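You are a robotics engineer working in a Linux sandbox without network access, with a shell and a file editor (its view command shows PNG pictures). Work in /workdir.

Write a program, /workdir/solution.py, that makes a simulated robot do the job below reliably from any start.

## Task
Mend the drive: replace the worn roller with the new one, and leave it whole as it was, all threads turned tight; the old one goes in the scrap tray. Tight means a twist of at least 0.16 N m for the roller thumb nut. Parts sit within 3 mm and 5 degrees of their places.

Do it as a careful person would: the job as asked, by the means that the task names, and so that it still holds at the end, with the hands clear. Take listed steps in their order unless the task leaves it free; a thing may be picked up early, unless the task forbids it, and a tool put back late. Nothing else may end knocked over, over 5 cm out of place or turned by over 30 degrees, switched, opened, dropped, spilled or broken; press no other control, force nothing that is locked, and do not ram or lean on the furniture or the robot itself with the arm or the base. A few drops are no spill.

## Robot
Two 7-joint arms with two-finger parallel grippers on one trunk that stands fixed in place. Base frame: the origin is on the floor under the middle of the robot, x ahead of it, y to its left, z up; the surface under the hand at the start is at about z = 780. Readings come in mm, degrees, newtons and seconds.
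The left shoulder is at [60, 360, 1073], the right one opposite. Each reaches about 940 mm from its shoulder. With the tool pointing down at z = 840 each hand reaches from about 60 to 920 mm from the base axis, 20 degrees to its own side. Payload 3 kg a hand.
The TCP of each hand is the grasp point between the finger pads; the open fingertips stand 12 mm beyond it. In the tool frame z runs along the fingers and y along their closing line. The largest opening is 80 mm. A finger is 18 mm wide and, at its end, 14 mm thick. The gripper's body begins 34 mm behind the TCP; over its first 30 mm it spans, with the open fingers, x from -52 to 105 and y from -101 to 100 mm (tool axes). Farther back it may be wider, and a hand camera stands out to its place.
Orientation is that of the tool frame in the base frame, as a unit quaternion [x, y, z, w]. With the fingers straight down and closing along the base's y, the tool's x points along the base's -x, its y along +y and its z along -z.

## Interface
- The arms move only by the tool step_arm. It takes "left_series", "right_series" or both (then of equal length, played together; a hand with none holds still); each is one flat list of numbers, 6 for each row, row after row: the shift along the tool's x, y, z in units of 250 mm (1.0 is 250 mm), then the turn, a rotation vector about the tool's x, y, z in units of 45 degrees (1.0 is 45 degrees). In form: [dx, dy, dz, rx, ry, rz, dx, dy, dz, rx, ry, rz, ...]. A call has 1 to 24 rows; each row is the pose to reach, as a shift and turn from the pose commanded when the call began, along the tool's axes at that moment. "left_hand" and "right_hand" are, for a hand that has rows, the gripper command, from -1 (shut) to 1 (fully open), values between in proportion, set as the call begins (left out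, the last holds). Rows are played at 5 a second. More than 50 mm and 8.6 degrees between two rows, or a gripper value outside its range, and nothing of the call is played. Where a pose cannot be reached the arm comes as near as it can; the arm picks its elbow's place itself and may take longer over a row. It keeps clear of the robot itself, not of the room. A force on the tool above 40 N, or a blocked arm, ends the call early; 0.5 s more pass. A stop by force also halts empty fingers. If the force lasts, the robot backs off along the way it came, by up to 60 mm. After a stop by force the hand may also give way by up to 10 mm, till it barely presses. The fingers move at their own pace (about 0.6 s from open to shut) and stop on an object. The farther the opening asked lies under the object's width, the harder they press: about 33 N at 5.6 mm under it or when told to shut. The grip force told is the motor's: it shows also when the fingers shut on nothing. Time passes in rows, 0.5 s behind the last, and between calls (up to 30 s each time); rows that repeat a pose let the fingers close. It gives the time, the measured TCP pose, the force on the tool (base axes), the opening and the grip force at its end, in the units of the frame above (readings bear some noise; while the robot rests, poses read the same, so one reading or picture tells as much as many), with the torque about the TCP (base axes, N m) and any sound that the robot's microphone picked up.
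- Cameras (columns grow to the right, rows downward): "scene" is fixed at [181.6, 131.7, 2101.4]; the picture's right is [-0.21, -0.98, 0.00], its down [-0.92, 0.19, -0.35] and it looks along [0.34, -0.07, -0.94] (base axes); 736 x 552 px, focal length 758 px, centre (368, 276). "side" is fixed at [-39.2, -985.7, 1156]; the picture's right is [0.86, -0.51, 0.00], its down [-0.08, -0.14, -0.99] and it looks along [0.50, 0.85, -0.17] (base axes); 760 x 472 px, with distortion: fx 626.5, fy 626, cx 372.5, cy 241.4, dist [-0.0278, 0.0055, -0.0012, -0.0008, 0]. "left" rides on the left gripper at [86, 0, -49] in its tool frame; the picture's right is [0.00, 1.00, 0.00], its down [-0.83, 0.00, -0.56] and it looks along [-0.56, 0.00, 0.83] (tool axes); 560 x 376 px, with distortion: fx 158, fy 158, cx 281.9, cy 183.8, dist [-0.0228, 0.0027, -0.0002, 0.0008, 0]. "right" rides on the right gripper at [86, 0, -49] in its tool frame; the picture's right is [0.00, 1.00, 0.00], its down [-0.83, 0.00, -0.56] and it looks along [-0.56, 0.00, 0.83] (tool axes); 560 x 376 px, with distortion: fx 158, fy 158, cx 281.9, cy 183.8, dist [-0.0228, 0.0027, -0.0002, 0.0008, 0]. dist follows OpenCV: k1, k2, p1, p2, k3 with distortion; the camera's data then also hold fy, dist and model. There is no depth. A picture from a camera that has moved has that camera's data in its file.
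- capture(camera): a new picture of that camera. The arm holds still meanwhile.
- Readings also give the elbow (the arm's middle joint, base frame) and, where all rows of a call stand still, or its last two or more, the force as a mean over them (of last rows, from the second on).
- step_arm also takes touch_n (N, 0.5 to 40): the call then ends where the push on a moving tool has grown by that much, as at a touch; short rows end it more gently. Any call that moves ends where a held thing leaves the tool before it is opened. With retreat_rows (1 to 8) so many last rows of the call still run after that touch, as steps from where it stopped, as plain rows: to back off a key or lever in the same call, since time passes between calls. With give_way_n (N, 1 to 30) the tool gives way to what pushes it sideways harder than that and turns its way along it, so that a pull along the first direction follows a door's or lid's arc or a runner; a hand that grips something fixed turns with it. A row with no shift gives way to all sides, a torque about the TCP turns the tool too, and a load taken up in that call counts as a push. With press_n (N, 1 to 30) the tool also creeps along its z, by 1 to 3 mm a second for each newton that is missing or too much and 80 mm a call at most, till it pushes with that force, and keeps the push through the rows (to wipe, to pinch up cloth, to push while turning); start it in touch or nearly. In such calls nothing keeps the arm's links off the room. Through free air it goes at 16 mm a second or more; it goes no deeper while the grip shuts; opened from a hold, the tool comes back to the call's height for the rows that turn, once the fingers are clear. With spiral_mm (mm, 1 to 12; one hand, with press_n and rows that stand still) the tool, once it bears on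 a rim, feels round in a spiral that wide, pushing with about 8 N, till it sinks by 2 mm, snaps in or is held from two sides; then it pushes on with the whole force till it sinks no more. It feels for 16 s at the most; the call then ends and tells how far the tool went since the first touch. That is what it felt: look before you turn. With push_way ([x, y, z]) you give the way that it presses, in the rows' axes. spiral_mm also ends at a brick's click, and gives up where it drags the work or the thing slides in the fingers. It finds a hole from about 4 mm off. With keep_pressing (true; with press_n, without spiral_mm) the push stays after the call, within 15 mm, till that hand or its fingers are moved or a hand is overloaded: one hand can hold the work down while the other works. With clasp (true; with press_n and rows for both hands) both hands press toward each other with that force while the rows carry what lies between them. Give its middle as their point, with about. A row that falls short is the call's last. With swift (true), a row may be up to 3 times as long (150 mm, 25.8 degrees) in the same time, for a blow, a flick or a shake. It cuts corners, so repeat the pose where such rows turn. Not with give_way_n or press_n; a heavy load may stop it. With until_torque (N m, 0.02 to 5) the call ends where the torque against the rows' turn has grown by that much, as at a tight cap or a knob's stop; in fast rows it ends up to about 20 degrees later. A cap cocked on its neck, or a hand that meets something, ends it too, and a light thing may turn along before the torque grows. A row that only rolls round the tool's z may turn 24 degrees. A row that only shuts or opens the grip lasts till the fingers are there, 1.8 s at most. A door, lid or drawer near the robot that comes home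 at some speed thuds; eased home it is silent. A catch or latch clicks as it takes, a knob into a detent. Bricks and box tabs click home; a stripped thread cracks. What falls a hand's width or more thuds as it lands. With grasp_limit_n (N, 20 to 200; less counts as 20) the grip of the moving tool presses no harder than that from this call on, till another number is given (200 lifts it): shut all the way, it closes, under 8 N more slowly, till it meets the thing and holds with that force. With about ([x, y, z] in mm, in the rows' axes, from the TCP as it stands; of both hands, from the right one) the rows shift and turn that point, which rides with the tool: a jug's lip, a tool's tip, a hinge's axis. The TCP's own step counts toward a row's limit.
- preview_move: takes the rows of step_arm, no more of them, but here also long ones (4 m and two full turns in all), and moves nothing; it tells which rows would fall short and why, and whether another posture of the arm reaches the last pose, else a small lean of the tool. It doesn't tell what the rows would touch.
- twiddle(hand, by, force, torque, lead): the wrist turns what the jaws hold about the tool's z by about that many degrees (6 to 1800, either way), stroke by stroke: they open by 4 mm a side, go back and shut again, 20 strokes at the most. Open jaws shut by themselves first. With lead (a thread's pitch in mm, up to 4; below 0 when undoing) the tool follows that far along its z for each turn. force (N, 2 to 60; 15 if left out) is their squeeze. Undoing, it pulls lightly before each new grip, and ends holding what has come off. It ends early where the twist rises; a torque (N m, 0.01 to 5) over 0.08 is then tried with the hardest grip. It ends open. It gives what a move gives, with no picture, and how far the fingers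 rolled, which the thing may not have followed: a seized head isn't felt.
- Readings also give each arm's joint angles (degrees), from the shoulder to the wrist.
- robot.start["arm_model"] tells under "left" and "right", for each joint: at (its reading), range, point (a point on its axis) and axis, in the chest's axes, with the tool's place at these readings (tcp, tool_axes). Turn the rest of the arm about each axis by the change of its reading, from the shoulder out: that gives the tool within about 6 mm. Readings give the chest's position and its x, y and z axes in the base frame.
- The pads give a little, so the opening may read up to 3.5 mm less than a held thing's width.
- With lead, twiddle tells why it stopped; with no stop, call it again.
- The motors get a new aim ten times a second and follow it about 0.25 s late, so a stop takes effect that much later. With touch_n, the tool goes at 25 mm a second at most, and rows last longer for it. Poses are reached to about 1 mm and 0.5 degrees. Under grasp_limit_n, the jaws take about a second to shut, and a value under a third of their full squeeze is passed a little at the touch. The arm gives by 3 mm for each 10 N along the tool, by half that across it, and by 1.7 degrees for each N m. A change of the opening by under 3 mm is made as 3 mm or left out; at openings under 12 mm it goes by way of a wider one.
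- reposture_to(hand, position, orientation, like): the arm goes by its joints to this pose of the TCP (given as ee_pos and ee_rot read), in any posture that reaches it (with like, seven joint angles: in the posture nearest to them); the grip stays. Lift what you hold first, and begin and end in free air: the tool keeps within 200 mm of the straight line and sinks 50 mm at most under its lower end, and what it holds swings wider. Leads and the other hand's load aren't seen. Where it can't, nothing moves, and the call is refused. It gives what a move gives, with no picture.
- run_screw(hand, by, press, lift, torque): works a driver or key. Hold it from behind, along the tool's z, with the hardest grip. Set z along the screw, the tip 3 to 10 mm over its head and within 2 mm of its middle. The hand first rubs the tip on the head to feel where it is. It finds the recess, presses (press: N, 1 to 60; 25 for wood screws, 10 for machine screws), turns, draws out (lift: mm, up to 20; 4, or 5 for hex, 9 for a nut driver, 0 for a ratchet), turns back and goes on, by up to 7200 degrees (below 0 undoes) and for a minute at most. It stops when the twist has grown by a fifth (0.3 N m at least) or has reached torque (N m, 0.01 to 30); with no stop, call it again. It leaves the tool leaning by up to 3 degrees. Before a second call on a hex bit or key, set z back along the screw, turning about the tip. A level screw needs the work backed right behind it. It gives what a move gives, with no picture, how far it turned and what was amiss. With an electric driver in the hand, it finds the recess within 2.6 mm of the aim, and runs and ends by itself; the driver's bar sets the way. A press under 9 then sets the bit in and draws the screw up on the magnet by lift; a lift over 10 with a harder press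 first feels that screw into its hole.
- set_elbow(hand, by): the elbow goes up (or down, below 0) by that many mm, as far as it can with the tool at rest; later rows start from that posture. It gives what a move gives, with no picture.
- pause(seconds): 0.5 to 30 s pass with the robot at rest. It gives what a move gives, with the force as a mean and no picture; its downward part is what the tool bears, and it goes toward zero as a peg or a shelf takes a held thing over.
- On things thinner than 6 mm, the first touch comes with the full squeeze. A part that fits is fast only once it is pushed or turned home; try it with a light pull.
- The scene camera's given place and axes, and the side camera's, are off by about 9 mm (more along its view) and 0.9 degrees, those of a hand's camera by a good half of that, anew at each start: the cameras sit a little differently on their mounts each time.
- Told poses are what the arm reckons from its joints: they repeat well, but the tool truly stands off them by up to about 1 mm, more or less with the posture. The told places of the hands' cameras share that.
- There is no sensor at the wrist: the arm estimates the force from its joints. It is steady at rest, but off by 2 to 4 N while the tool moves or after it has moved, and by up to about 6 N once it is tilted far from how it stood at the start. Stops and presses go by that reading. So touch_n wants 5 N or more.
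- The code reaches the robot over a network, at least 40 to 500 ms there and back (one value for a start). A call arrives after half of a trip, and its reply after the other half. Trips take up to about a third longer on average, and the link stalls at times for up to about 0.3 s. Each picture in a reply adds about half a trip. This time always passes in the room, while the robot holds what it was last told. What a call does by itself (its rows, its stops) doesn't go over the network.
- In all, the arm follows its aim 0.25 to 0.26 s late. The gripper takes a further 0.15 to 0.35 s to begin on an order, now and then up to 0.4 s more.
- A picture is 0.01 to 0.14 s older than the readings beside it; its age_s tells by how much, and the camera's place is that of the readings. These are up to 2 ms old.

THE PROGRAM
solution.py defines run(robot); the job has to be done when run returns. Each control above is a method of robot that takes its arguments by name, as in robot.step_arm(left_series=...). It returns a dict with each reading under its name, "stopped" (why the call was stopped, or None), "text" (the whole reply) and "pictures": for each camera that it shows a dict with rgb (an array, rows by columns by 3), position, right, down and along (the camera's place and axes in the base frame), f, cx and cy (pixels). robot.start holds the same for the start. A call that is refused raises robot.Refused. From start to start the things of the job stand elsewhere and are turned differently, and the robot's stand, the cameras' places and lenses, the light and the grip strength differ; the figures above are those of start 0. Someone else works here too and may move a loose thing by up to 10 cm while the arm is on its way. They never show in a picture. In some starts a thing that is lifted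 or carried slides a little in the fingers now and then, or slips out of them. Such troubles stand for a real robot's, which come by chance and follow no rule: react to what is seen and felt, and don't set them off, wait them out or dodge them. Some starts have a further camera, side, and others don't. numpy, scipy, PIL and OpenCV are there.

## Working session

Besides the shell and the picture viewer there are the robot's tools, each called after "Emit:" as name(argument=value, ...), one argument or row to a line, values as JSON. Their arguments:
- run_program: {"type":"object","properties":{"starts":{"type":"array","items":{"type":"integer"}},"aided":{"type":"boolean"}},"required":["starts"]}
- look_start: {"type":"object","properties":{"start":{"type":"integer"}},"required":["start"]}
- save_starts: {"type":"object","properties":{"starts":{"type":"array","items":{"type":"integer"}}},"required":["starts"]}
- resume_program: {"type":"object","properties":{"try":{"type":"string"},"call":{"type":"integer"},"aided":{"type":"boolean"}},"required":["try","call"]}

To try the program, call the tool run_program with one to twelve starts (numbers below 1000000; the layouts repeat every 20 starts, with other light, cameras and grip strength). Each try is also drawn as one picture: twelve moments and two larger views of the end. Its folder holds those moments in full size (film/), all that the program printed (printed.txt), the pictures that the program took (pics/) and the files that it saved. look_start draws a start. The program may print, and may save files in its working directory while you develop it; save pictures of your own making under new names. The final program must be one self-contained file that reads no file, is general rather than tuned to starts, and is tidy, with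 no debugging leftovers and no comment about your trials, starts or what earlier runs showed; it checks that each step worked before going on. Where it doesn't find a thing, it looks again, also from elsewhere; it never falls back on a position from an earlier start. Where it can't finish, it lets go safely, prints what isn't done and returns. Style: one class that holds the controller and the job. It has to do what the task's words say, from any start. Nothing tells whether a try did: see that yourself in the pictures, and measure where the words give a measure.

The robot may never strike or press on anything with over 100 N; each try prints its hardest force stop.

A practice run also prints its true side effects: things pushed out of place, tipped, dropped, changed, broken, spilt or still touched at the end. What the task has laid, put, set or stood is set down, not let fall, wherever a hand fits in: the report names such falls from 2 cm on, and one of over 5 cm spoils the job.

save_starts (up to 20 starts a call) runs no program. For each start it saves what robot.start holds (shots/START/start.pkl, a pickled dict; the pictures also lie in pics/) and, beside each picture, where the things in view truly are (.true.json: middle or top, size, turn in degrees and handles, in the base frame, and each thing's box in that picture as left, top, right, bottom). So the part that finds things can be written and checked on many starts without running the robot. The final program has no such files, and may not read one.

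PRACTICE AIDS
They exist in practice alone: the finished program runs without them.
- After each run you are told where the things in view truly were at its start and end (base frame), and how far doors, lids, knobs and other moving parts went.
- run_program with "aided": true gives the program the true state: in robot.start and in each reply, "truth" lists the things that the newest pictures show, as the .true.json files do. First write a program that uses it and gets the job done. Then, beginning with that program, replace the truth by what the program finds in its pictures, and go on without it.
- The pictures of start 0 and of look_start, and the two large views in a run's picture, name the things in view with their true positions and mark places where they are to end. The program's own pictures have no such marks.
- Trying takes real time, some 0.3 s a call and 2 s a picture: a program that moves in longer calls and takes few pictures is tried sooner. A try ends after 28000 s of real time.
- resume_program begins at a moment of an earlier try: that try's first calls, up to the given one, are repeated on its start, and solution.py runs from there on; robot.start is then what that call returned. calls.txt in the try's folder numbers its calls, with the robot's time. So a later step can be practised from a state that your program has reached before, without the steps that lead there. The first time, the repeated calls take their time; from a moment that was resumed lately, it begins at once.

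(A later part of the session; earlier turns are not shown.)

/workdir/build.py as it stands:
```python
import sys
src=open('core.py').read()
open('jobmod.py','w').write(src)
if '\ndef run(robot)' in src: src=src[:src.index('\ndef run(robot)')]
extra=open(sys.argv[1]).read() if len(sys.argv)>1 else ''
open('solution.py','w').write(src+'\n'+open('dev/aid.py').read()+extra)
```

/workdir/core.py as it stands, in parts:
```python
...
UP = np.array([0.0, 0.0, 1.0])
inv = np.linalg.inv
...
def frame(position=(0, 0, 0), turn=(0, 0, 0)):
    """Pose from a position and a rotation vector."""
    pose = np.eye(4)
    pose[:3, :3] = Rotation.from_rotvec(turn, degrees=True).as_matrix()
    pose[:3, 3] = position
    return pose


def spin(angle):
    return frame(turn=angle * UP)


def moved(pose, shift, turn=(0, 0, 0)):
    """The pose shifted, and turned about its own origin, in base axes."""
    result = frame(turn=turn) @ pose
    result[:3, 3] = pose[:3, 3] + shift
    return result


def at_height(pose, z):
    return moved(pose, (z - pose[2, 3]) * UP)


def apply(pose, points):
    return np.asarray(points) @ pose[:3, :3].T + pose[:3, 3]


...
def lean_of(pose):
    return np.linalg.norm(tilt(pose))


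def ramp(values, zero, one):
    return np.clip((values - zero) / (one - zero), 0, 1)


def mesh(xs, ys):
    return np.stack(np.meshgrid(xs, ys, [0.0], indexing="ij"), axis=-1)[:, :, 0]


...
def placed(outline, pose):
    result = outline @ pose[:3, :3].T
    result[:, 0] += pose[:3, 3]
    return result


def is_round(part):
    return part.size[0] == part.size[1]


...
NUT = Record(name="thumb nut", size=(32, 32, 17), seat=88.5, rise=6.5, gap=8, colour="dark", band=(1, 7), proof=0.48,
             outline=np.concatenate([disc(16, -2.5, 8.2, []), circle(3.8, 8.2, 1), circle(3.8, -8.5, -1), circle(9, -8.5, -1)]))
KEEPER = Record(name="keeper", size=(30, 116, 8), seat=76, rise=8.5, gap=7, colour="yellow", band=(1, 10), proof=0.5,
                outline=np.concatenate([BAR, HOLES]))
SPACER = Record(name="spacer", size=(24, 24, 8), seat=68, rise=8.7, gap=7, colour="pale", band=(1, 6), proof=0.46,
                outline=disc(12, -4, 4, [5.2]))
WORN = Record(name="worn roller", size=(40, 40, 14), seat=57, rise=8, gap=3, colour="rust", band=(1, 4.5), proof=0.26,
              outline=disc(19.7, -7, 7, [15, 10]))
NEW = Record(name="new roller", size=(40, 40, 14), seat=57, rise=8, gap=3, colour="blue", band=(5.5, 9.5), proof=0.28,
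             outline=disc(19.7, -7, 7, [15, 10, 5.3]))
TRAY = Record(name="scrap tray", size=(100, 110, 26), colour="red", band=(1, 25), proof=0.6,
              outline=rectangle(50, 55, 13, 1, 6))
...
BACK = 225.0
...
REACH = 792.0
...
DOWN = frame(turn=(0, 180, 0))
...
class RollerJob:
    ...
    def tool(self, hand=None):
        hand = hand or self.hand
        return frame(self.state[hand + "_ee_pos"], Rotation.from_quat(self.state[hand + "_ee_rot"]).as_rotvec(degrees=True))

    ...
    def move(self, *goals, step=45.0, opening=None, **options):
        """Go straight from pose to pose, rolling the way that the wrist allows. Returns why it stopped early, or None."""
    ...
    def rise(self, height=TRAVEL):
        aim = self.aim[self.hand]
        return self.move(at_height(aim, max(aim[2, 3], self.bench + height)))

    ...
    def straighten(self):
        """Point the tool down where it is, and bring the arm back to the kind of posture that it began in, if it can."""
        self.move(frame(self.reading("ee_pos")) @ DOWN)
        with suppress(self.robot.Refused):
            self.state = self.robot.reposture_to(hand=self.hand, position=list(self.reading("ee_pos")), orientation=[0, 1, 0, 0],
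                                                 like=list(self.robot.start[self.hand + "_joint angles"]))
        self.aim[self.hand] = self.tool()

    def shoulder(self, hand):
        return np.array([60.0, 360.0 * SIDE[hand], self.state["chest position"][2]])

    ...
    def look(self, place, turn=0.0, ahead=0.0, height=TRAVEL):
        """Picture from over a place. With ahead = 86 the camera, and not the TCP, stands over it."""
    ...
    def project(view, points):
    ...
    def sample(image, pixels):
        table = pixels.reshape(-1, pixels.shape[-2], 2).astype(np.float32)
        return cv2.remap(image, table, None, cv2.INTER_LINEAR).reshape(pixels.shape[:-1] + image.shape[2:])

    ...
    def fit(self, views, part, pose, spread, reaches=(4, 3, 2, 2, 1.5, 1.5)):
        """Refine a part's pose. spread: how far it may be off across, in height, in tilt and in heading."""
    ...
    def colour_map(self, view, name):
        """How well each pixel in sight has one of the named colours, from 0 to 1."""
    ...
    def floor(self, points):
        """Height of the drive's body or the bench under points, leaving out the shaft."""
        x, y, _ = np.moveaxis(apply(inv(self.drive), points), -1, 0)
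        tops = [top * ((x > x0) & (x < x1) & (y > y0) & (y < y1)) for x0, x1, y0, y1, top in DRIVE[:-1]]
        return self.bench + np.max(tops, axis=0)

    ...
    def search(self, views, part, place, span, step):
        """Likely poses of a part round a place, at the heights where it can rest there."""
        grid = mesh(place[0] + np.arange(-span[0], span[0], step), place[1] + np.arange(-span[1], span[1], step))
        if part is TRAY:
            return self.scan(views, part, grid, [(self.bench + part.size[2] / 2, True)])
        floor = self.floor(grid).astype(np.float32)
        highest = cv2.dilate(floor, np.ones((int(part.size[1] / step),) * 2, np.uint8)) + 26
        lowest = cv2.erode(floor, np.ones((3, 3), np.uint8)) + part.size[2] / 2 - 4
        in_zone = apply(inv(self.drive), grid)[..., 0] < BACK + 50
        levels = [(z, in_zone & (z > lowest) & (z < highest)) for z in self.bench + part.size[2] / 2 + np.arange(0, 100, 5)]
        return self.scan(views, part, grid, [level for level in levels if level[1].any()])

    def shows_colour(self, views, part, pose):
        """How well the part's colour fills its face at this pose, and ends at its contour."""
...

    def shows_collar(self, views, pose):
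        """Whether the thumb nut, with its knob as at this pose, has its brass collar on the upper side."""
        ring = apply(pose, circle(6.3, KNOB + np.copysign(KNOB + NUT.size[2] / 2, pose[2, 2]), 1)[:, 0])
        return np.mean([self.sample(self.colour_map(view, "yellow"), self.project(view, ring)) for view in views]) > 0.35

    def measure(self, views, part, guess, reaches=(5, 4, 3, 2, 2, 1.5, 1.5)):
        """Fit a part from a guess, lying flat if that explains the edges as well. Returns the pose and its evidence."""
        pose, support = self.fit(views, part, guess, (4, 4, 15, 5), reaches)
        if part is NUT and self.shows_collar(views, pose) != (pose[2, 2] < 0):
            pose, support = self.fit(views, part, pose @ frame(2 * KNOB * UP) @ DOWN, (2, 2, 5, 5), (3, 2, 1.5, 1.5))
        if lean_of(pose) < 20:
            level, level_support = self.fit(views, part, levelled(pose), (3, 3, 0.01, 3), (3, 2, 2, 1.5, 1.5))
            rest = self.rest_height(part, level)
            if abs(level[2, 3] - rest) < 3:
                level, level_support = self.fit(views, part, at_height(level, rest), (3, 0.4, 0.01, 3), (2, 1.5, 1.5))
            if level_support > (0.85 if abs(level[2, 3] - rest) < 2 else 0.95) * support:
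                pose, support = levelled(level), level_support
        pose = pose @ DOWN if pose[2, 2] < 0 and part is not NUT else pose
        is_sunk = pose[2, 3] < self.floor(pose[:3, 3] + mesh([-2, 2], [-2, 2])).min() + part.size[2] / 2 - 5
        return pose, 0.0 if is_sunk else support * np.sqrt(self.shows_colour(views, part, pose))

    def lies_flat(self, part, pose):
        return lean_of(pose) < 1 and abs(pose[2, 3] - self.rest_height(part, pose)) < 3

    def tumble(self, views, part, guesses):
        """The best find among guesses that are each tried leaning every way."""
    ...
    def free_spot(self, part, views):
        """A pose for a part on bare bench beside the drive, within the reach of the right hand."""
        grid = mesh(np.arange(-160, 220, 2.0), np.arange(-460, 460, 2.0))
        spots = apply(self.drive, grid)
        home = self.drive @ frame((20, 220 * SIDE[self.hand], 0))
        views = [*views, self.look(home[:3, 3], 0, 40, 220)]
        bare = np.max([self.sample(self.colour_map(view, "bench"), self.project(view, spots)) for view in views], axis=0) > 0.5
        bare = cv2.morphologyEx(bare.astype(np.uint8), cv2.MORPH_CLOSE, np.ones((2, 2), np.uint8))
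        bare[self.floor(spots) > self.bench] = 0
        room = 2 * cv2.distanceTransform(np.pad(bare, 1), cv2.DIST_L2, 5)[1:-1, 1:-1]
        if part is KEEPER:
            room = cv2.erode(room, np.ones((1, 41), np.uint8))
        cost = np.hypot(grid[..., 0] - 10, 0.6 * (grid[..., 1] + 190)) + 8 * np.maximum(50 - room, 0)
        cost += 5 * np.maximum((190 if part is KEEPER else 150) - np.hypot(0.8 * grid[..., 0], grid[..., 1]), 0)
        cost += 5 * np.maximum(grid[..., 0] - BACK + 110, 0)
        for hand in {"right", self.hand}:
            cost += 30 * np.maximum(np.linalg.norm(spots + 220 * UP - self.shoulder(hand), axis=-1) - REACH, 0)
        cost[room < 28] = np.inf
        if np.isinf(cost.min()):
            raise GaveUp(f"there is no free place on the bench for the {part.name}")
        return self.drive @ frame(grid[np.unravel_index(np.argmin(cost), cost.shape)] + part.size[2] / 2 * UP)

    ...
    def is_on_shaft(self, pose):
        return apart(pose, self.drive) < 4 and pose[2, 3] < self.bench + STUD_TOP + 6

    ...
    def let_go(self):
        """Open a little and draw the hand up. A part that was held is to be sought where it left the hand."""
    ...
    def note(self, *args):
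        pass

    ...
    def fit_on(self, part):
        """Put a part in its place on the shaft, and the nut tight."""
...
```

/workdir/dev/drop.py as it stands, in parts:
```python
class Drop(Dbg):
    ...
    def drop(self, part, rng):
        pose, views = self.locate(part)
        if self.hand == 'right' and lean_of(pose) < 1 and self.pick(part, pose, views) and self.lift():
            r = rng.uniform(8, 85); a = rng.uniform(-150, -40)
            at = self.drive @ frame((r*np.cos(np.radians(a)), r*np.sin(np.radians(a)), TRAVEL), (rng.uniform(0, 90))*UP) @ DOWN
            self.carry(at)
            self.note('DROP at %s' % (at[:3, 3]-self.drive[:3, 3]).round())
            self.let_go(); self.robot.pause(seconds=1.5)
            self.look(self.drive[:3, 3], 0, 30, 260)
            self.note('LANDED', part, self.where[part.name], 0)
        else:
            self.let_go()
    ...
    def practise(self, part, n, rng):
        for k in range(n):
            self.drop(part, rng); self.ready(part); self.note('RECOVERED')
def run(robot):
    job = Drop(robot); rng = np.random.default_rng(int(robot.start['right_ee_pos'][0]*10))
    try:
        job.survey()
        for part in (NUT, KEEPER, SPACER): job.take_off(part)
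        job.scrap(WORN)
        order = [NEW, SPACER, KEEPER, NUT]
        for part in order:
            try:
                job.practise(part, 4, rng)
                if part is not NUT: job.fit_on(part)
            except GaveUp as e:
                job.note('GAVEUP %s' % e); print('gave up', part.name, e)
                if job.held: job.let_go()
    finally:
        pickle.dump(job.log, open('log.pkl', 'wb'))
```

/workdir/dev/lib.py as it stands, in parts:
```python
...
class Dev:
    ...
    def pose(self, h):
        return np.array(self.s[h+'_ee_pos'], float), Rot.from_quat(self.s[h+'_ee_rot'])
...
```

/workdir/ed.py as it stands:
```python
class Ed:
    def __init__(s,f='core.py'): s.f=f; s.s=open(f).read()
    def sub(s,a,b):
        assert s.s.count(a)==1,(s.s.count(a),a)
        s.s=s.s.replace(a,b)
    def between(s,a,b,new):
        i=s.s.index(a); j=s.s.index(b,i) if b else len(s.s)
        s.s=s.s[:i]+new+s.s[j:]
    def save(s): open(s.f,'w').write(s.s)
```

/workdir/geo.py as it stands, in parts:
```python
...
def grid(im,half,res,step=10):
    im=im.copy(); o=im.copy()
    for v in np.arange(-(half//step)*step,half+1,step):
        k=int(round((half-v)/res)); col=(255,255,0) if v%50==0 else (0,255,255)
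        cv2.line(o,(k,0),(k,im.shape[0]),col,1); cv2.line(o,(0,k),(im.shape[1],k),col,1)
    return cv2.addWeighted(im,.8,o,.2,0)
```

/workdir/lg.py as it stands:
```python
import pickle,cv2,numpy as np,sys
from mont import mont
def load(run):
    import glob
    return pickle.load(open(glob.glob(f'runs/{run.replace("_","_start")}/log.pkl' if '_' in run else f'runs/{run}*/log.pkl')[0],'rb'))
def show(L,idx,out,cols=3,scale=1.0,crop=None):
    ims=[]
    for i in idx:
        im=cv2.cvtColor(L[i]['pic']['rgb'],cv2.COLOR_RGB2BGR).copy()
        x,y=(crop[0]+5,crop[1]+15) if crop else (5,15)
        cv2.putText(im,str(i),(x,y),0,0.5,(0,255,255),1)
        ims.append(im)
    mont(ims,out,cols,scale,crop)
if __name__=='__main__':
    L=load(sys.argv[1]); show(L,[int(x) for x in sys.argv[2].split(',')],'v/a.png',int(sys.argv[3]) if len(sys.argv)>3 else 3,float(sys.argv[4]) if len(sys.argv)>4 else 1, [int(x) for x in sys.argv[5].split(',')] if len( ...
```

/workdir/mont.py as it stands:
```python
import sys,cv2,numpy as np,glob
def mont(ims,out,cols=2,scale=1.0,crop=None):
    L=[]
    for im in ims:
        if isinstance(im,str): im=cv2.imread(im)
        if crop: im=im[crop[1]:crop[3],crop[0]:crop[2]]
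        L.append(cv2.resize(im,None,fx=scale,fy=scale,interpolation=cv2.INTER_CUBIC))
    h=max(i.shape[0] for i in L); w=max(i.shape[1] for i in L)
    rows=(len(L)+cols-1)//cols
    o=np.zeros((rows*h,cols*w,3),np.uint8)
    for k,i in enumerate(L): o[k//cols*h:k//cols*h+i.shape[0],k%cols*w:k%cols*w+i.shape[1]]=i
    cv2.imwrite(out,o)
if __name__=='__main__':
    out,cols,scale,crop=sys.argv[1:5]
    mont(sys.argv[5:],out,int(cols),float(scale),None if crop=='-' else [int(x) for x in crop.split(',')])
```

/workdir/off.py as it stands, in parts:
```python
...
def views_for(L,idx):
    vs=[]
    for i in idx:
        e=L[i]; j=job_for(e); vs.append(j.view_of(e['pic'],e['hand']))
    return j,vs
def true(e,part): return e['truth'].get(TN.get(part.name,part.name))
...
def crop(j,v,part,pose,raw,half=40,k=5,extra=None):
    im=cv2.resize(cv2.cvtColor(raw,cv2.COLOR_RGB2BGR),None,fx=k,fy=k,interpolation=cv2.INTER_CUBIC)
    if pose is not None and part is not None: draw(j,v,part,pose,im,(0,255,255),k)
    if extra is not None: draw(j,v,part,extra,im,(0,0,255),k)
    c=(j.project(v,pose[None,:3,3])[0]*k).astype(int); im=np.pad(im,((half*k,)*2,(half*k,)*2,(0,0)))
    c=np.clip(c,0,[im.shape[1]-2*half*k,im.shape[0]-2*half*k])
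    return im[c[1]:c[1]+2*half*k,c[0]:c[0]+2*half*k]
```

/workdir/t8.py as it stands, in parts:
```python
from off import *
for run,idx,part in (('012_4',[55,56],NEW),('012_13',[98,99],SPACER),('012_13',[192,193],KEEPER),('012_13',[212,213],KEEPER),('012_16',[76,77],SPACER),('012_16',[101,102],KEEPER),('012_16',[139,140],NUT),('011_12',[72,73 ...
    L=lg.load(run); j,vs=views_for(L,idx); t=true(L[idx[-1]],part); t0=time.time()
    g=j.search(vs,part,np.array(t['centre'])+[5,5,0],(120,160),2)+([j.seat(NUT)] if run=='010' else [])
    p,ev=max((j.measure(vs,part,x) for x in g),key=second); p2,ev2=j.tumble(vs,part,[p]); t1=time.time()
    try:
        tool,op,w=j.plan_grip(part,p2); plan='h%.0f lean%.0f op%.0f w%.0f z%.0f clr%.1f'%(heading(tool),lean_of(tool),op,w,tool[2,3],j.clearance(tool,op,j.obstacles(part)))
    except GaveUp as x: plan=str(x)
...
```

View /workdir/v/a.png

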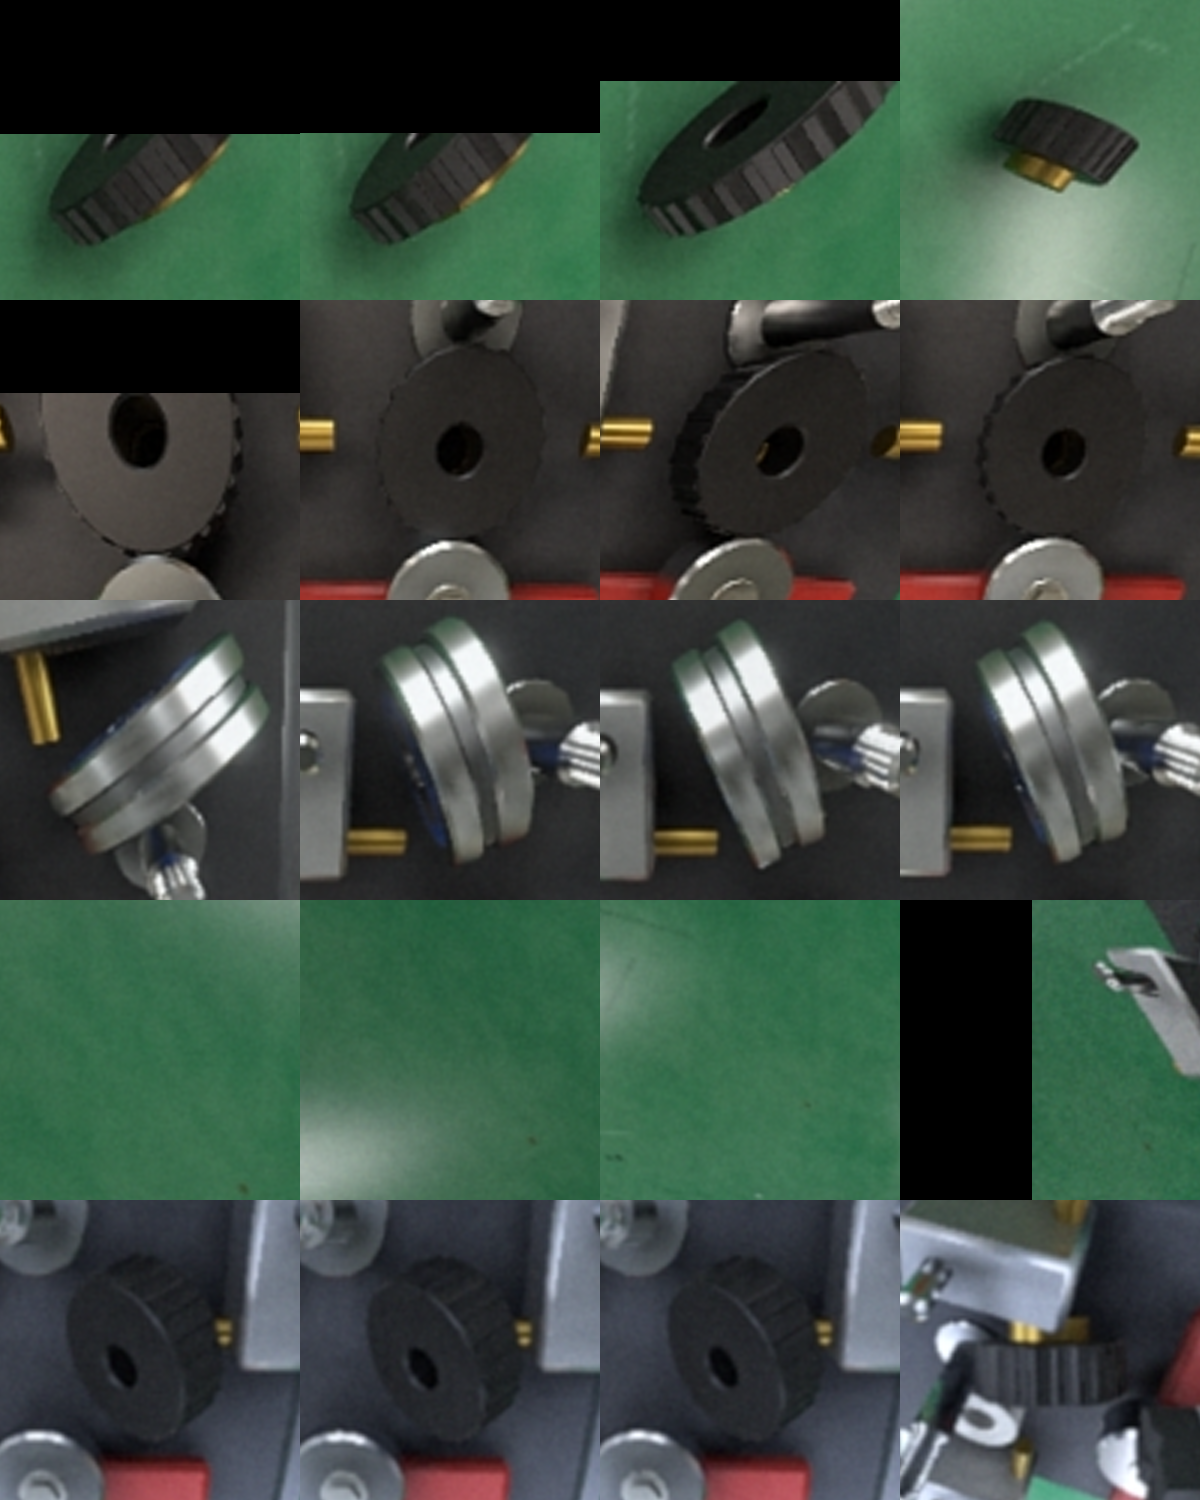

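```bash
cd /workdir && grep -E "thumb nut|STOP" runs/019_start45/notes.txt | awk '$1>1386' | cut -c1-150 | head -44; grep -E "thumb nut|STOP" runs/019_start40/notes.txt | awk '$1>1090' | cut -c1-150 | head -12
```

```text
   STOP t=528 right [711.7, -94.6, 903.2] 0.0 stopped in row 8 (right hand): the held thing left the tool; the commanded pose is now the measured one
   STOP t=617 right [650.3, -325.6, 842.3] 29.2 stopped in row 2 (right hand): the held thing left the tool; the commanded pose is now the measured on
   STOP t=757 right [701.5, -50.7, 844.9] 39.0 stopped in row 3 (right hand): it sank and bears again, or is held from two sides; the commanded pose i
   STOP t=1300 right [782.5, -678.3, 1026.1] 80.0 out of reach
   STOP t=1346 left [849.0, 382.4, 1025.5] 79.6 out of reach
1401 #228 r seen thumb nut [ 722.1 -367.8  801.6] h0.0 t0.0 q0.24 | true [ 724 -377  796] -30.0 90 | tcp [765.5, -268.0, 902.5] w80.0
1408 #230 r far thumb nut [690.9 135.4 791.4] h-0.0 t17.9 q0.42 | true [ 724 -377  796] -30.0 90 | tcp [797.1, -114.6, 1021.2] w80.0
1408 #230 r far thumb nut [ 934.5 -389.7  806.3] h-0.0 t0.0 q0.30 | true [ 724 -377  796] -30.0 90 | tcp [797.1, -114.6, 1021.2] w80.0
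1415 #232 r far thumb nut [ 953.8 -430.1  789.1] h-0.0 t48.9 q0.52 | true [ 724 -377  796] -30.0 90 | tcp [831.4, -349.6, 1021.3] w80.0
1421 #234 r seen thumb nut [ 936.7 -409.6  803.8] h-0.0 t0.0 q0.30 | true [ 724 -377  796] -30.0 90 | tcp [848.6, -428.1, 903.0] w80.0
1421 #234 r far thumb nut [ 956.9 -478.6  793.4] h0.0 t13.7 q0.29 | true [ 724 -377  796] -30.0 90 | tcp [848.6, -428.1, 903.0] w80.0
   STOP t=1424 right [846.6, -428.7, 1025.4] 80.0 out of reach
1436 #236 l far thumb nut [692.2 134.9 793.1] h-0.0 t0.0 q0.38 | true [ 724 -377  796] -30.0 90 | tcp [809.3, 155.8, 1020.9] w79.6
1436 #236 l far thumb nut [669.4 378.7 789.1] h-0.0 t0.0 q0.23 | true [ 724 -377  796] -30.0 90 | tcp [809.3, 155.8, 1020.9] w79.6
1449 #238 r seen thumb nut [ 739.1 -119.2  832.5] h-37.6 t37.4 q0.57 | true [ 724 -377  796] -30.0 90 | tcp [764.9, -268.1, 901.9] w80.0
1459 #240 r seen thumb nut [ 743.6 -123.7  834.2] h-88.2 t80.2 q0.29 | true [ 724 -377  796] -30.0 90 | tcp [808.7, -118.5, 903.2] w80.0
   STOP t=1466 right [798.1, -126.1, 1051.0] 80.0 out of reach
1474 #242 l seen thumb nut [688.4 131.  797.3] h-0.4 t28.6 q0.42 | true [ 724 -377  796] -30.0 90 | tcp [760.8, 135.3, 901.7] w79.6
1485 #244 l again thumb nut [688.4 130.9 797. ] h0.1 t29.1 q0.37 | true [ 724 -377  796] -30.0 90 | tcp [687.8, 131.2, 902.1] w79.6
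   STOP t=1491 right [800.5, -134.3, 1045.6] 80.0 out of reach
   STOP t=1494 right [804.2, -144.8, 1040.1] 80.0 out of reach
1495 #246 r seen thumb nut [ 940.9 -395.8  805.2] h-18.0 t48.5 q0.62 | true [ 724 -377  796] -30.0 90 | tcp [804.1, -144.6, 1040.3] w80.0
   STOP t=1500 right [811.0, -163.0, 1027.5] 80.0 out of reach
   STOP t=1502 right [816.6, -179.7, 1018.5] 80.0 out of reach
1503 #248 r again thumb nut [ 942.2 -396.9  806. ] h-22.4 t44.7 q0.47 | true [ 724 -377  796] -30.0 90 | tcp [816.4, -178.8, 1018.4] w80.0
   STOP t=1505 right [821.0, -198.1, 1010.2] 80.0 out of reach
   STOP t=1507 right [825.5, -215.2, 1002.2] 80.0 out of reach
1508 #250 r seen thumb nut [ 955.2 -425.3  786.5] h-6.9 t54.6 q0.74 | true [ 724 -377  796] -30.0 90 | tcp [825.4, -216.0, 1002.0] w80.0
   STOP t=1513 right [831.1, -238.6, 985.7] 80.0 out of reach
   STOP t=1516 right [836.1, -261.8, 975.9] 80.0 out of reach
1517 #252 r again thumb nut [ 956.1 -422.8  784.9] h-7.0 t54.4 q0.60 | true [ 724 -377  796] -30.0 90 | tcp [836.1, -261.5, 976.0] w80.0
   STOP t=1519 right [840.8, -290.6, 962.2] 80.0 out of reach
   STOP t=1523 right [843.9, -314.0, 952.7] 80.0 out of reach
1524 #254 r seen thumb nut [ 956.3 -402.2  795.8] h-0.0 t19.0 q0.30 | true [ 724 -377  796] -30.0 90 | tcp [843.8, -313.6, 952.7] w80.0
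   STOP t=1526 right [843.2, -310.0, 954.2] 80.0 out of reach
   STOP t=1528 right [840.0, -291.3, 961.1] 80.0 out of reach
1529 #256 r far thumb nut [ 944.4 -401.1  806.1] h0.0 t0.0 q0.28 | true [ 724 -377  796] -30.0 90 | tcp [840.1, -290.0, 960.7] w80.0
1529 #256 r far thumb nut [ 740.3 -108.2  838.9] h-0.0 t23.4 q0.24 | true [ 724 -377  796] -30.0 90 | tcp [840.1, -290.0, 960.7] w80.0
   STOP t=1531 right [839.1, -290.8, 962.1] 80.0 out of reach
   STOP t=1534 right [838.2, -317.9, 988.8] 80.0 out of reach
1534 #258 r far thumb nut [ 954.3 -403.5  786. ] h-0.0 t12.7 q0.32 | true [ 724 -377  796] -30.0 90 | tcp [838.3, -317.1, 988.9] w80.0
1534 #258 r far thumb nut [ 956.4 -428.9  793.1] h-0.0 t0.0 q0.26 | true [ 724 -377  796] -30.0 90 | tcp [838.3, -317.1, 988.9] w80.0
1549 #260 l far thumb nut [688.9 138.  793.1] h-0.0 t0.0 q0.32 | true [ 724 -377  796] -30.0 90 | tcp [810.3, 156.1, 1021.0] w79.6
1549 #260 l far thumb nut [735.  -76.4 835.1] h-0.0 t0.0 q0.27 | true [ 724 -377  796] -30.0 90 | tcp [810.3, 156.1, 1021.0] w79.6
1092 #205 r held thumb nut [ 596.5 -199.4  789. ] h0.0 t0.0 q0.78 | true [ 597 -200  789] 166.0 180 | tcp [596.6, -199.5, 795.7] w30.4
1102 #206 r LANDED thumb nut [631.8 -90.  895.8] h-38.4 t0.2 q0.00 | true [624 -51 836] 9.0 0 | tcp [630.4, -50.6, 1040.8] w79.6
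1106 #208 r seen thumb nut [715.3 -42.8 873.3] h-0.0 t4.1 q0.27 | true [624 -51 836] 9.0 0 | tcp [702.1, -90.0, 902.7] w79.6
1113 #210 r far thumb nut [ 840.  -380.8  803.8] h0.0 t17.2 q0.37 | true [624 -51 836] 9.0 0 | tcp [710.9, -110.0, 1020.6] w79.6
1113 #210 r far thumb nut [ 639.5 -115.3  827.3] h0.0 t0.0 q0.32 | true [624 -51 836] 9.0 0 | tcp [710.9, -110.0, 1020.6] w79.6
1118 #212 r far thumb nut [ 855.5 -406.8  789. ] h-0.0 t38.3 q0.60 | true [624 -51 836] 9.0 0 | tcp [731.1, -349.8, 1020.8] w79.6
1122 #214 r seen thumb nut [ 850.2 -405.1  792.7] h0.0 t0.0 q0.31 | true [624 -51 836] 9.0 0 | tcp [771.3, -406.3, 902.7] w79.6
1122 #214 r far thumb nut [584.7 -20.5 835.3] h0.0 t0.0 q0.24 | true [624 -51 836] 9.0 0 | tcp [771.3, -406.3, 902.7] w79.6
1133 #216 l far thumb nut [638.2 -76.3 835.3] h-0.0 t0.0 q0.26 | true [624 -51 836] 9.0 0 | tcp [730.3, 149.9, 1020.7] w80.0
1133 #216 l far thumb nut [568.6 381.9 791. ] h0.0 t10.1 q0.24 | true [624 -51 836] 9.0 0 | tcp [730.3, 149.9, 1020.7] w80.0
1143 #218 r seen thumb nut [726.6 -33.8 868.3] h-26.7 t7.9 q0.35 | true [624 -51 836] 9.0 0 | tcp [701.3, -90.3, 903.1] w79.6
1151 #220 r seen thumb nut [ 837.6 -408.3  804.2] h-59.6 t44.9 q0.72 | true [624 -51 836] 9.0 0 | tcp [771.3, -380.7, 903.1] w79.6
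```

```bash
cd /workdir && cat > t10.py <<'E'
from off import *
for run,idx,part in (('019_45',[227,228],NUT),('019_45',[237,238],NUT),('019_40',[207,208],NUT),('019_40',[217,218],NUT),('019_55',[64,65],NEW),('019_55',[72,73],NEW),('012_16',[139,140],NUT),('015_27',[46,47],WORN),('015_27',[48,49],WORN)):
    L=lg.load(run); j,vs=views_for(L,idx); t=true(L[idx[-1]],part); c=np.array(t['centre'],float)
    place=j.where[part.name][:3,3]
    g=j.search(vs,part,place,(120,160),2)
    print(run,part.name,'true',c,t['tilt'],'place',place.round(),'guess dist',[round(np.linalg.norm(x[:3,3]-c)) for x in g])
    for x in g+[frame(c+[3,-3,2])]:
        p,ev=j.tumble(vs,part,[x]); print('    d%.1f t%.0f e%.2f'%(np.linalg.norm(p[:3,3]-c),lean_of(p),ev),end='')
    print()
E
python t10.py
```

```text
019_45 thumb nut true [ 724. -377.  796.] 90 place [ 695. -268.  789.] guess dist [256, 265, 8, 239]
    d260.0 t37 e0.51    d281.2 t14 e0.40    d8.4 t44 e0.40    d246.9 t43 e0.39    d2.8 t40 e0.31
019_45 thumb nut true [ 724. -377.  796.] 90 place [ 695. -268.  789.] guess dist [256, 265, 8, 239]
    d260.5 t37 e0.58    d265.1 t13 e0.32    d8.7 t44 e0.40    d238.7 t44 e0.43    d10.0 t44 e0.38
019_40 thumb nut true [624. -51. 836.] 0 place [632. -90. 896.] guess dist [38, 87, 38, 98]
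    d44.3 t57 e0.33    d83.0 t26 e0.23    d45.8 t55 e0.38    d106.7 t48 e0.33    d0.6 t0 e0.48
019_40 thumb nut true [624. -51. 836.] 0 place [632. -90. 896.] guess dist [38, 87, 112, 54]
    d43.7 t61 e0.31    d87.1 t35 e0.22    d119.3 t26 e0.40    d51.2 t80 e0.38    d0.8 t0 e0.50
019_55 new roller true [652. -21. 848.] 90 place [643. -30. 893.] guess dist [88, 30]
    d84.9 t69 e0.19    d33.8 t86 e0.13    d2.0 t90 e0.39
019_55 new roller true [652. -21. 848.] 90 place [643. -30. 893.] guess dist []
    d7.7 t88 e0.25
012_16 thumb nut true [624. 124. 842.] 48 place [621.  63. 897.] guess dist [74, 68, 100, 50]
    d77.7 t59 e0.23    d64.6 t76 e0.32    d98.2 t44 e0.22    d49.9 t63 e0.29    d1.6 t0 e0.30
015_27 worn roller true [695. 176. 800.] 51 place [691. 230. 843.] guess dist [3, 110, 87, 114]
    d5.8 t69 e0.44    d110.5 t34 e0.27    d87.4 t3 e0.16    d127.0 t63 e0.42    d3.1 t77 e0.50
015_27 worn roller true [695. 176. 800.] 51 place [691. 230. 843.] guess dist [2, 106, 114, 52]
    d6.2 t28 e0.36    d106.3 t39 e0.19    d117.1 t49 e0.55    d41.1 t82 e0.29    d6.5 t81 e0.39
```

```bash
cd /workdir && cp core.py dev/core_v4.py && python - <<'E'
from ed import Ed
e=Ed()
e.sub('''    def shows_collar(self, views, pose):''','''    def stands_out(self, views, part, pose):
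        """How well the part's silhouette at this pose hides the bench, with bench all round it."""
        sums = np.zeros((2, 2))
        for view in views:
            rim = cv2.convexHull(self.project(view, apply(pose, part.outline[:, 0])).astype(np.float32))[:, 0]
            rim = np.concatenate([rim + t * (np.roll(rim, 1, axis=0) - rim) for t in (0, 0.25, 0.5, 0.75)])
            length = np.tile(np.linalg.norm(np.roll(rim[:len(rim) // 4], 1, axis=0) - rim[:len(rim) // 4], axis=1), 4)
            middle = self.project(view, pose[:3, 3])
            pixels = middle + np.multiply.outer([0.85, 1.2], rim - middle)
            sums += np.transpose([self.sample(image, pixels) @ length / length.sum() for image in (self.colour_map(view, "bench"), view.open)])
        inside, outside = sums[:, 0] / np.maximum(sums[:, 1], 0.6)
        return ramp(inside, 0.4, 0.05) * ramp(outside, 0.2, 0.8)

    def shows_collar(self, views, pose):''')
e.between('''        is_sunk = pose[2, 3]''','''    def lies_flat''','''        floor = self.floor(pose[:3, 3] + mesh([-2, 2], [-2, 2])).min()
        if floor < self.bench + 10 and lean_of(pose) > 25:
            does_rest = -3 < apply(pose, part.outline[:, 0])[:, 2].min() - self.bench < 8
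            return pose, does_rest * support * np.sqrt(self.stands_out(views, part, pose))
        is_sunk = pose[2, 3] < floor + part.size[2] / 2 - 5
        return pose, 0.0 if is_sunk else support * np.sqrt(self.shows_colour(views, part, pose))

''')
e.save()
E
python build.py; python t10.py
```

```text
019_45 thumb nut true [ 724. -377.  796.] 90 place [ 695. -268.  789.] guess dist [256, 265, 8, 239]
    d251.6 t21 e0.26    d281.2 t14 e0.40    d1.3 t85 e0.31    d253.1 t23 e0.27    d3.3 t19 e0.24
019_45 thumb nut true [ 724. -377.  796.] 90 place [ 695. -268.  789.] guess dist [256, 265, 8, 239]
    d253.6 t24 e0.26    d265.1 t13 e0.32    d4.6 t21 e0.27    d242.0 t23 e0.26    d4.2 t22 e0.28
019_40 thumb nut true [624. -51. 836.] 0 place [632. -90. 896.] guess dist [38, 87, 38, 98]
    d44.3 t57 e0.33    d89.9 t0 e0.21    d45.8 t55 e0.38    d99.6 t25 e0.34    d0.6 t0 e0.48
019_40 thumb nut true [624. -51. 836.] 0 place [632. -90. 896.] guess dist [38, 87, 112, 54]
    d43.7 t61 e0.31    d87.7 t22 e0.20    d121.0 t21 e0.33    d51.2 t80 e0.38    d0.8 t0 e0.50
019_55 new roller true [652. -21. 848.] 90 place [643. -30. 893.] guess dist [88, 30]
    d85.8 t21 e0.11    d33.8 t86 e0.13    d2.0 t90 e0.39
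019_55 new roller true [652. -21. 848.] 90 place [643. -30. 893.] guess dist []
    d7.7 t88 e0.25
012_16 thumb nut true [624. 124. 842.] 48 place [621.  63. 897.] guess dist [74, 68, 100, 50]
    d77.7 t59 e0.23    d67.5 t22 e0.24    d100.0 t25 e0.24    d49.9 t63 e0.29    d1.6 t0 e0.30
015_27 worn roller true [695. 176. 800.] 51 place [691. 230. 843.] guess dist [3, 110, 87, 114]
    d4.1 t38 e0.37    d110.5 t34 e0.27    d87.4 t3 e0.16    d122.0 t55 e0.22    d1.4 t50 e0.43
015_27 worn roller true [695. 176. 800.] 51 place [691. 230. 843.] guess dist [2, 106, 114, 52]
    d0.7 t58 e0.39    d106.3 t39 e0.19    d120.3 t43 e0.40    d50.6 t0 e0.08    d1.0 t51 e0.47
```

```bash
cd /workdir && cat > t11.py <<'E'
from off import *
from mont import mont
L=lg.load('019_45'); ims=[]
for idx in ([227,228],[231,232]):
  j,vs=views_for(L,idx); c=np.array([724,-377,796.])
  R=[]
  for h in range(0,360,15):
    g=frame(c,90*spin(h)[:3,0]); p,s=j.fit(vs,NUT,g,(4,4,15,5),(5,4,3,2,2,1.5,1.5)); R.append((s*np.sqrt(j.stands_out(vs,NUT,p)),s,j.stands_out(vs,NUT,p),h,p))
  R.sort(key=first,reverse=True)
  for r in R[:3]: print(np.round(r[:4],2),r[4][:3,3].round(1),r[4][:3,2].round(2),j.measure(vs,NUT,r[4])[1])
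  for v,i in zip(vs,idx): ims.append(crop(j,v,NUT,R[0][4],L[i]['pic']['rgb'],30,5))
mont(ims,'v/a.png',4,1)
E
python t11.py
```

```text
[2.4e-01 7.6e-01 1.0e-01 3.3e+02] [ 724.7 -378.5  795.7] [-0.5  -0.86  0.09] 0.2537877246708672
[1.80e-01 4.70e-01 1.40e-01 3.15e+02] [ 725.9 -379.3  794. ] [-0.71 -0.71  0.05] 0.0
[7.00e-02 4.00e-01 3.00e-02 1.35e+02] [ 723.6 -378.7  793.1] [ 0.71  0.71 -0.01] 0.0
[0.   0.47 0.   0.  ] [ 723.5 -377.   796.2] [-0.   -1.   -0.04] 0.0
[ 0.    0.36  0.   15.  ] [ 724.7 -377.   797.1] [ 0.26 -0.96  0.05] 0.0
[ 0.    0.39  0.   30.  ] [ 721.3 -376.3  796.1] [ 0.5  -0.86 -0.09] 0.0
```

View /workdir/v/a.png

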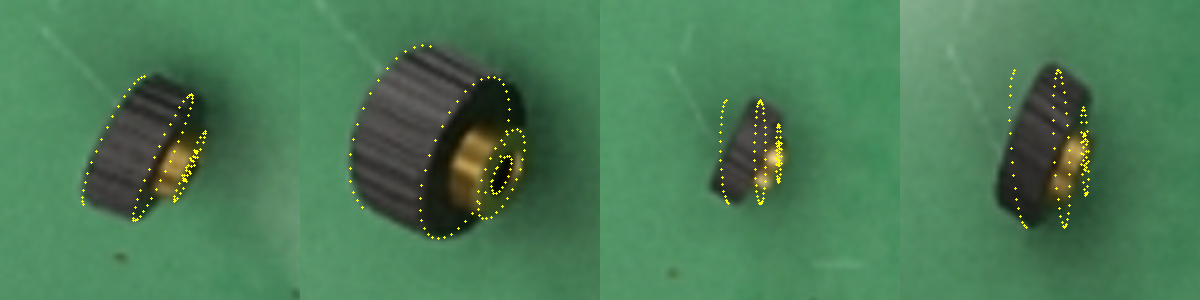

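```bash
cd /workdir && cat > t12.py <<'E'
from off import *
def raw(self, views, part, pose):
    sums=[]
    for view in views:
        hull = cv2.convexHull(self.project(view, apply(pose, part.outline[:, 0])).astype(np.float32))[:, 0]
        edges=np.roll(hull,1,axis=0)-hull
        rim=np.concatenate([hull+t*edges for t in (0,.25,.5,.75)]); length=np.tile(np.linalg.norm(edges,axis=1),4)
        middle = hull.mean(0)
        pixels = middle + np.multiply.outer([0.3,0.6,0.85, 1.15,1.3], rim - middle)
        sums.append([self.sample(image, pixels) @ length / length.sum() for image in (self.colour_map(view, "bench"), view.open)])
    return (np.array(sums)[:,0]/np.maximum(np.array(sums)[:,1],0.01)).round(2).tolist()
L=lg.load('019_45'); j,vs=views_for(L,[227,228]); c=np.array([724,-377,796.])
p,s=j.fit(vs,NUT,frame(c,90*spin(330)[:3,0]),(4,4,15,5),(5,4,3,2,2,1.5,1.5)); print(raw(j,vs,NUT,p))
L=lg.load('015_27')
for idx in ([46,47],[48,49]):
    j,vs=views_for(L,idx); p,e=j.tumble(vs,WORN,[frame((698,173,802))]); print(lean_of(p),e,raw(j,vs,WORN,p))
for run,idx,part in (('016_29',[52,53],NUT),('016_29',[57,58],NUT),('016_30',[57,58],NEW),('016_30',[87,88],SPACER),('016_30',[64,65],KEEPER)):
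    L=lg.load(run); j,vs=views_for(L,idx); print(part.name,raw(j,vs,part,L[idx[1]]['notes'][0][2]))
E
python t12.py
```

```text
[[0.0, 0.029999999329447746, 0.4000000059604645, 1.0, 1.0], [0.0, 0.09000000357627869, 0.3499999940395355, 1.0, 1.0]]
50.35001633951412 0.42761509227952427 [[0.0, 0.0, 0.0, 0.6899999976158142, 0.6600000262260437], [0.0, 0.0, 0.0, 0.6600000262260437, 0.6399999856948853]]
50.696316891863404 0.4695767700514638 [[0.0, 0.0, 0.0, 0.6399999856948853, 0.6299999952316284], [0.0, 0.0, 0.0, 0.6399999856948853, 0.6299999952316284]]
thumb nut [[0.0, 0.0, 0.3199999928474426, 1.0, 1.0], [0.25999999046325684, 0.0, 0.0, 1.0, 1.0]]
thumb nut [[0.0, 0.0, 0.4000000059604645, 1.0, 1.0], [0.0, 0.0, 0.009999999776482582, 1.0, 1.0]]
new roller [[0.009999999776482582, 0.0, 0.009999999776482582, 1.0, 1.0], [0.0, 0.0, 0.0, 1.0, 1.0]]
spacer [[0.029999999329447746, 0.0, 0.0, 1.0, 1.0], [0.7900000214576721, 0.0, 0.0, 1.0, 1.0]]
keeper [[0.0, 0.0, 0.0, 0.9200000166893005, 0.9800000190734863], [0.09000000357627869, 0.0, 0.0, 0.9700000286102295, 1.0]]
```

```bash
cd /workdir && python - <<'E'
from ed import Ed
e=Ed()
e.between('''    def stands_out(self''','''    def shows_collar''','''    def stands_out(self, views, part, pose):
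        """How well the part's silhouette at this pose hides the bench, with bench all round it."""
        sums = np.zeros((2, 3))
        for view in views:
            points = self.project(view, apply(pose, part.outline[:, 0]))
            hull = cv2.convexHull(points.astype(np.float32))[:, 0]
            sides = np.roll(hull, 1, axis=0) - hull
            middle, share = points.mean(axis=0), np.linalg.norm(sides, axis=1) / cv2.arcLength(hull, True)
            pixels = middle + np.multiply.outer([0.6, 0.85, 1.2], hull + sides / 2 - middle)
            sums += [self.sample(image, pixels) @ share for image in (self.colour_map(view, "bench"), view.open)]
        bench = sums[0] / np.maximum(sums[1], 0.6)
        return ramp(bench[:2].mean(), 0.6, 0.2) * ramp(bench[2], 0.2, 0.8)

''')
e.between('''        for guess, lean in product(guesses, np.linspace''','''        for _ in range(25):''','''        for guess, lean, turn in product(guesses, (20, 45, 68, 90), range(0, 360, 30 if is_round(part) else 90)):
            pose = moved(guess, chance.normal(0, 1.5, 3), lean * (guess @ spin(turn))[:3, 0])
            sunk = self.floor(guess[:3, 3]) - lowest(part, pose)
            finds.append(self.measure(views, part, moved(pose, max(sunk, 0) * UP), (8, 6, 4, 3, 2, 2, 1.5)))
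''')
e.sub("apply(pose, part.outline[:, 0])[:, 2].min() - self.bench < 8","lowest(part, pose) - self.bench < 8")
e.sub("placed(part.outline, pose)[:, 0, 2].min()","lowest(part, pose)")
e.sub('''def stencil(part''','''def lowest(part, pose):
    return apply(pose, part.outline[:, 0])[:, 2].min()


def stencil(part''')
e.sub('''        lowest = cv2.erode(floor''','''        deepest = cv2.erode(floor''')
e.sub("(z > lowest) & (z < highest)","(z > deepest) & (z < highest)")
e.save()
E
python build.py; time python t10.py; python t8.py
```

```text
019_45 thumb nut true [ 724. -377.  796.] 90 place [ 695. -268.  789.] guess dist [256, 265, 8, 239]
    d255.4 t24 e0.26    d265.9 t13 e0.31    d1.7 t84 e0.77    d241.1 t50 e0.42    d1.5 t85 e0.76
019_45 thumb nut true [ 724. -377.  796.] 90 place [ 695. -268.  789.] guess dist [256, 265, 8, 239]
    d254.6 t25 e0.27    d283.7 t14 e0.40    d1.2 t85 e0.73    d244.2 t49 e0.42    d1.1 t86 e0.72
019_40 thumb nut true [624. -51. 836.] 0 place [632. -90. 896.] guess dist [38, 87, 38, 98]
    d37.7 t72 e0.28    d85.2 t21 e0.21    d41.9 t52 e0.29    d98.7 t26 e0.35    d0.6 t0 e0.49
019_40 thumb nut true [624. -51. 836.] 0 place [632. -90. 896.] guess dist [38, 87, 112, 54]
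    d43.2 t62 e0.36    d91.2 t24 e0.21    d120.4 t24 e0.34    d53.3 t79 e0.38    d0.8 t0 e0.50
019_55 new roller true [652. -21. 848.] 90 place [643. -30. 893.] guess dist [88, 30]
    d96.4 t18 e0.10    d16.7 t71 e0.12    d6.1 t84 e0.27
019_55 new roller true [652. -21. 848.] 90 place [643. -30. 893.] guess dist []
    d7.5 t83 e0.12
012_16 thumb nut true [624. 124. 842.] 48 place [621.  63. 897.] guess dist [74, 68, 100, 50]
    d77.6 t64 e0.32    d67.3 t22 e0.25    d81.0 t60 e0.27    d47.4 t72 e0.30    d3.9 t52 e0.31
015_27 worn roller true [695. 176. 800.] 51 place [691. 230. 843.] guess dist [3, 110, 87, 114]
    d1.6 t50 e0.43    d115.9 t47 e0.26    d85.9 t18 e0.16    d117.4 t53 e0.26    d4.0 t66 e0.46
015_27 worn roller true [695. 176. 800.] 51 place [691. 230. 843.] guess dist [2, 106, 114, 52]
    d1.0 t51 e0.46    d106.5 t37 e0.19    d121.1 t43 e0.41    d50.2 t55 e0.18    d1.0 t51 e0.46
012_4 new roller true t 152 | d2.9 t13 e0.45 | d1.8 t27 zz0.9 e0.71 | h80 lean16 op57 w41 z854 clr-0.4 1.9s 1.3s
012_13 spacer true t 0 | d1.7 t0 e0.84 | d1.7 t0 zz1.0 e0.85 | h30 lean0 op40 w24 z840 clr-19.8 1.9s 0.7s
012_13 keeper true t 13 | d1.0 t13 e0.95 | d0.9 t13 zz1.0 e0.95 | h-7 lean16 op46 w30 z854 clr-7.1 2.4s 0.4s
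012_13 keeper true t 11 | d3.2 t6 e0.48 | d0.8 t11 zz1.0 e0.86 | h-83 lean0 op47 w31 z861 clr12.8 2.7s 0.4s
012_16 spacer true t 0 | d136.4 t0 e0.77 | d137.0 t1 zz1.0 e0.91 | h10 lean16 op40 w24 z844 clr-17.7 2.0s 0.6s
012_16 keeper true t 84 | d23.6 t16 e0.30 | d0.7 t85 zz0.1 e0.50 | h-30 lean8 op27 w11 z870 clr4.3 2.4s 0.4s
012_16 thumb nut true t 48 | d161.1 t8 e0.48 | d160.7 t8 zz1.0 e0.48 | h-80 lean16 op49 w33 z811 clr1.8 1.9s 1.3s
011_12 spacer true t 0 | d1.0 t0 e0.64 | d0.9 t0 zz1.0 e0.65 | h0 lean0 op38 w24 z858 clr1.4 1.8s 0.0s
011_12 new roller true t 10 | d1.1 t13 e0.89 | d1.2 t13 zz1.0 e0.89 | h-0 lean8 op56 w40 z796 clr4.5 2.1s 1.3s
010 thumb nut true t 0 | d1.3 t0 e0.90 | d1.3 t0 zz1.0 e0.90 | h-0 lean0 op48 w32 z795 clr47.5 2.1s 0.6s
010 thumb nut true t 0 | d0.5 t0 e0.63 | d0.6 t0 zz1.0 e0.63 | h0 lean0 op48 w32 z876 clr6.2 2.0s 0.0s
real	0m56.056s
user	0m54.976s
sys	0m0.676s
```

```bash
cd /workdir && python - <<'E'
from ed import Ed
e=Ed()
e.sub('''        in_zone = apply(inv(self.drive), grid)[..., 0] < BACK + 50
''','''        in_zone = apply(inv(self.drive), grid)[..., 0] < BACK + 50
        for name, other in self.where.items():
            if name not in (part.name, TRAY.name) and not self.is_on_shaft(other):
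                in_zone &= np.linalg.norm(grid[..., :2] - other[:2, 3], axis=-1) > 16
''')
e.sub('''            cost += 30 * np.maximum(np.linalg.norm(spots + 220 * UP - self.shoulder(hand), axis=-1) - REACH, 0)
''','''            spare = REACH - np.linalg.norm(spots + 220 * UP - self.shoulder(hand), axis=-1)
            cost += 30 * np.maximum(-spare, 0) + np.maximum(60 - spare, 0)
''')
e.save()
E
python build.py; python - <<'E'
from off import *
L=lg.load('012_13'); j,vs=views_for(L,[98,99]); print({k:(v[:3,3]-j.drive[:3,3]).round() for k,v in j.where.items()})
for run in ('014_9','014_10','014_11','015_23','015_38','013_6'):
    L=lg.load(run); i=[k for k,e in enumerate(L) if any(n[0]=='plan' for n in e['notes'])][0]; j,(v,)=views_for(L,[i]); j.drive=L[-1]['drive']
    xs=np.arange(-250,0,2.); p=apply(j.drive,np.c_[xs,0*xs-130,0*xs]); g=j.sample(j.colour_map(v,'bench'),j.project(v,p))
    ys=np.arange(-700,-200,2.); p=apply(j.drive,np.c_[0*ys-20,ys,0*ys]); h=j.sample(j.colour_map(v,'bench'),j.project(v,p))
    print(run,j.drive[:2,3].round(),xs[g>0.5].min(), ys[h>0.5].min())
E
```

```text
{'thumb nut': array([  11., -190.,    8.]), 'keeper': array([   2., -288.,    4.]), 'spacer': array([ -7.,  -9., 114.]), 'worn roller': array([-11., 185.,  11.]), 'new roller': array([-23., -27., 114.]), 'scrap tray': array([-11., 185.,  12.])}
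014_9 [751.   0.] -100.0 -626.0
014_10 [550. 100.] -94.0 -626.0
014_11 [601. -50.] -106.0 -662.0
015_23 [701.   0.] -92.0 -624.0
015_38 [751. -50.] -102.0 -650.0
013_6 [ 601. -100.] -102.0 -640.0
```

```bash
cd /workdir && python - <<'E'
s=open('dev/drop.py').read()
a=s.index("            r = rng.uniform(8, 85)"); b=s.index("            self.look(self.drive[:3, 3], 0, 30, 260)")
s=s[:a]+'''            spot = self.free_spot(part, views); lean = rng.uniform(78, 86)
            at = frame((spot[0, 3]+15, spot[1, 3], self.bench+150), (0, -lean, 0)) @ spin(180) @ DOWN
            self.rise(150); self.move(frame(at[:3, 3]) @ spin(180) @ DOWN); self.move(at)
            self.move(at_height(at, self.bench+70), step=20); self.move(at_height(at, self.bench+45), step=3, touch_n=8)
            self.note('DROP at %s' % (self.tool()[:3, 3]-self.drive[:3, 3]).round())
            self.let_go(); self.rise(150); self.straighten()
'''+s[b:].replace("self.look(self.drive[:3, 3], 0, 30, 260)","self.look(spot[:3, 3], 0, 30, 260)").replace("job.practise(part, 4, rng)","job.practise(part, 2, rng)").replace("if part is not NUT: job.fit_on(part)","job.fit_on(part)")
open('dev/edge.py','w').write(s)
E
python build.py dev/edge.py
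```

```text
(no output)
```

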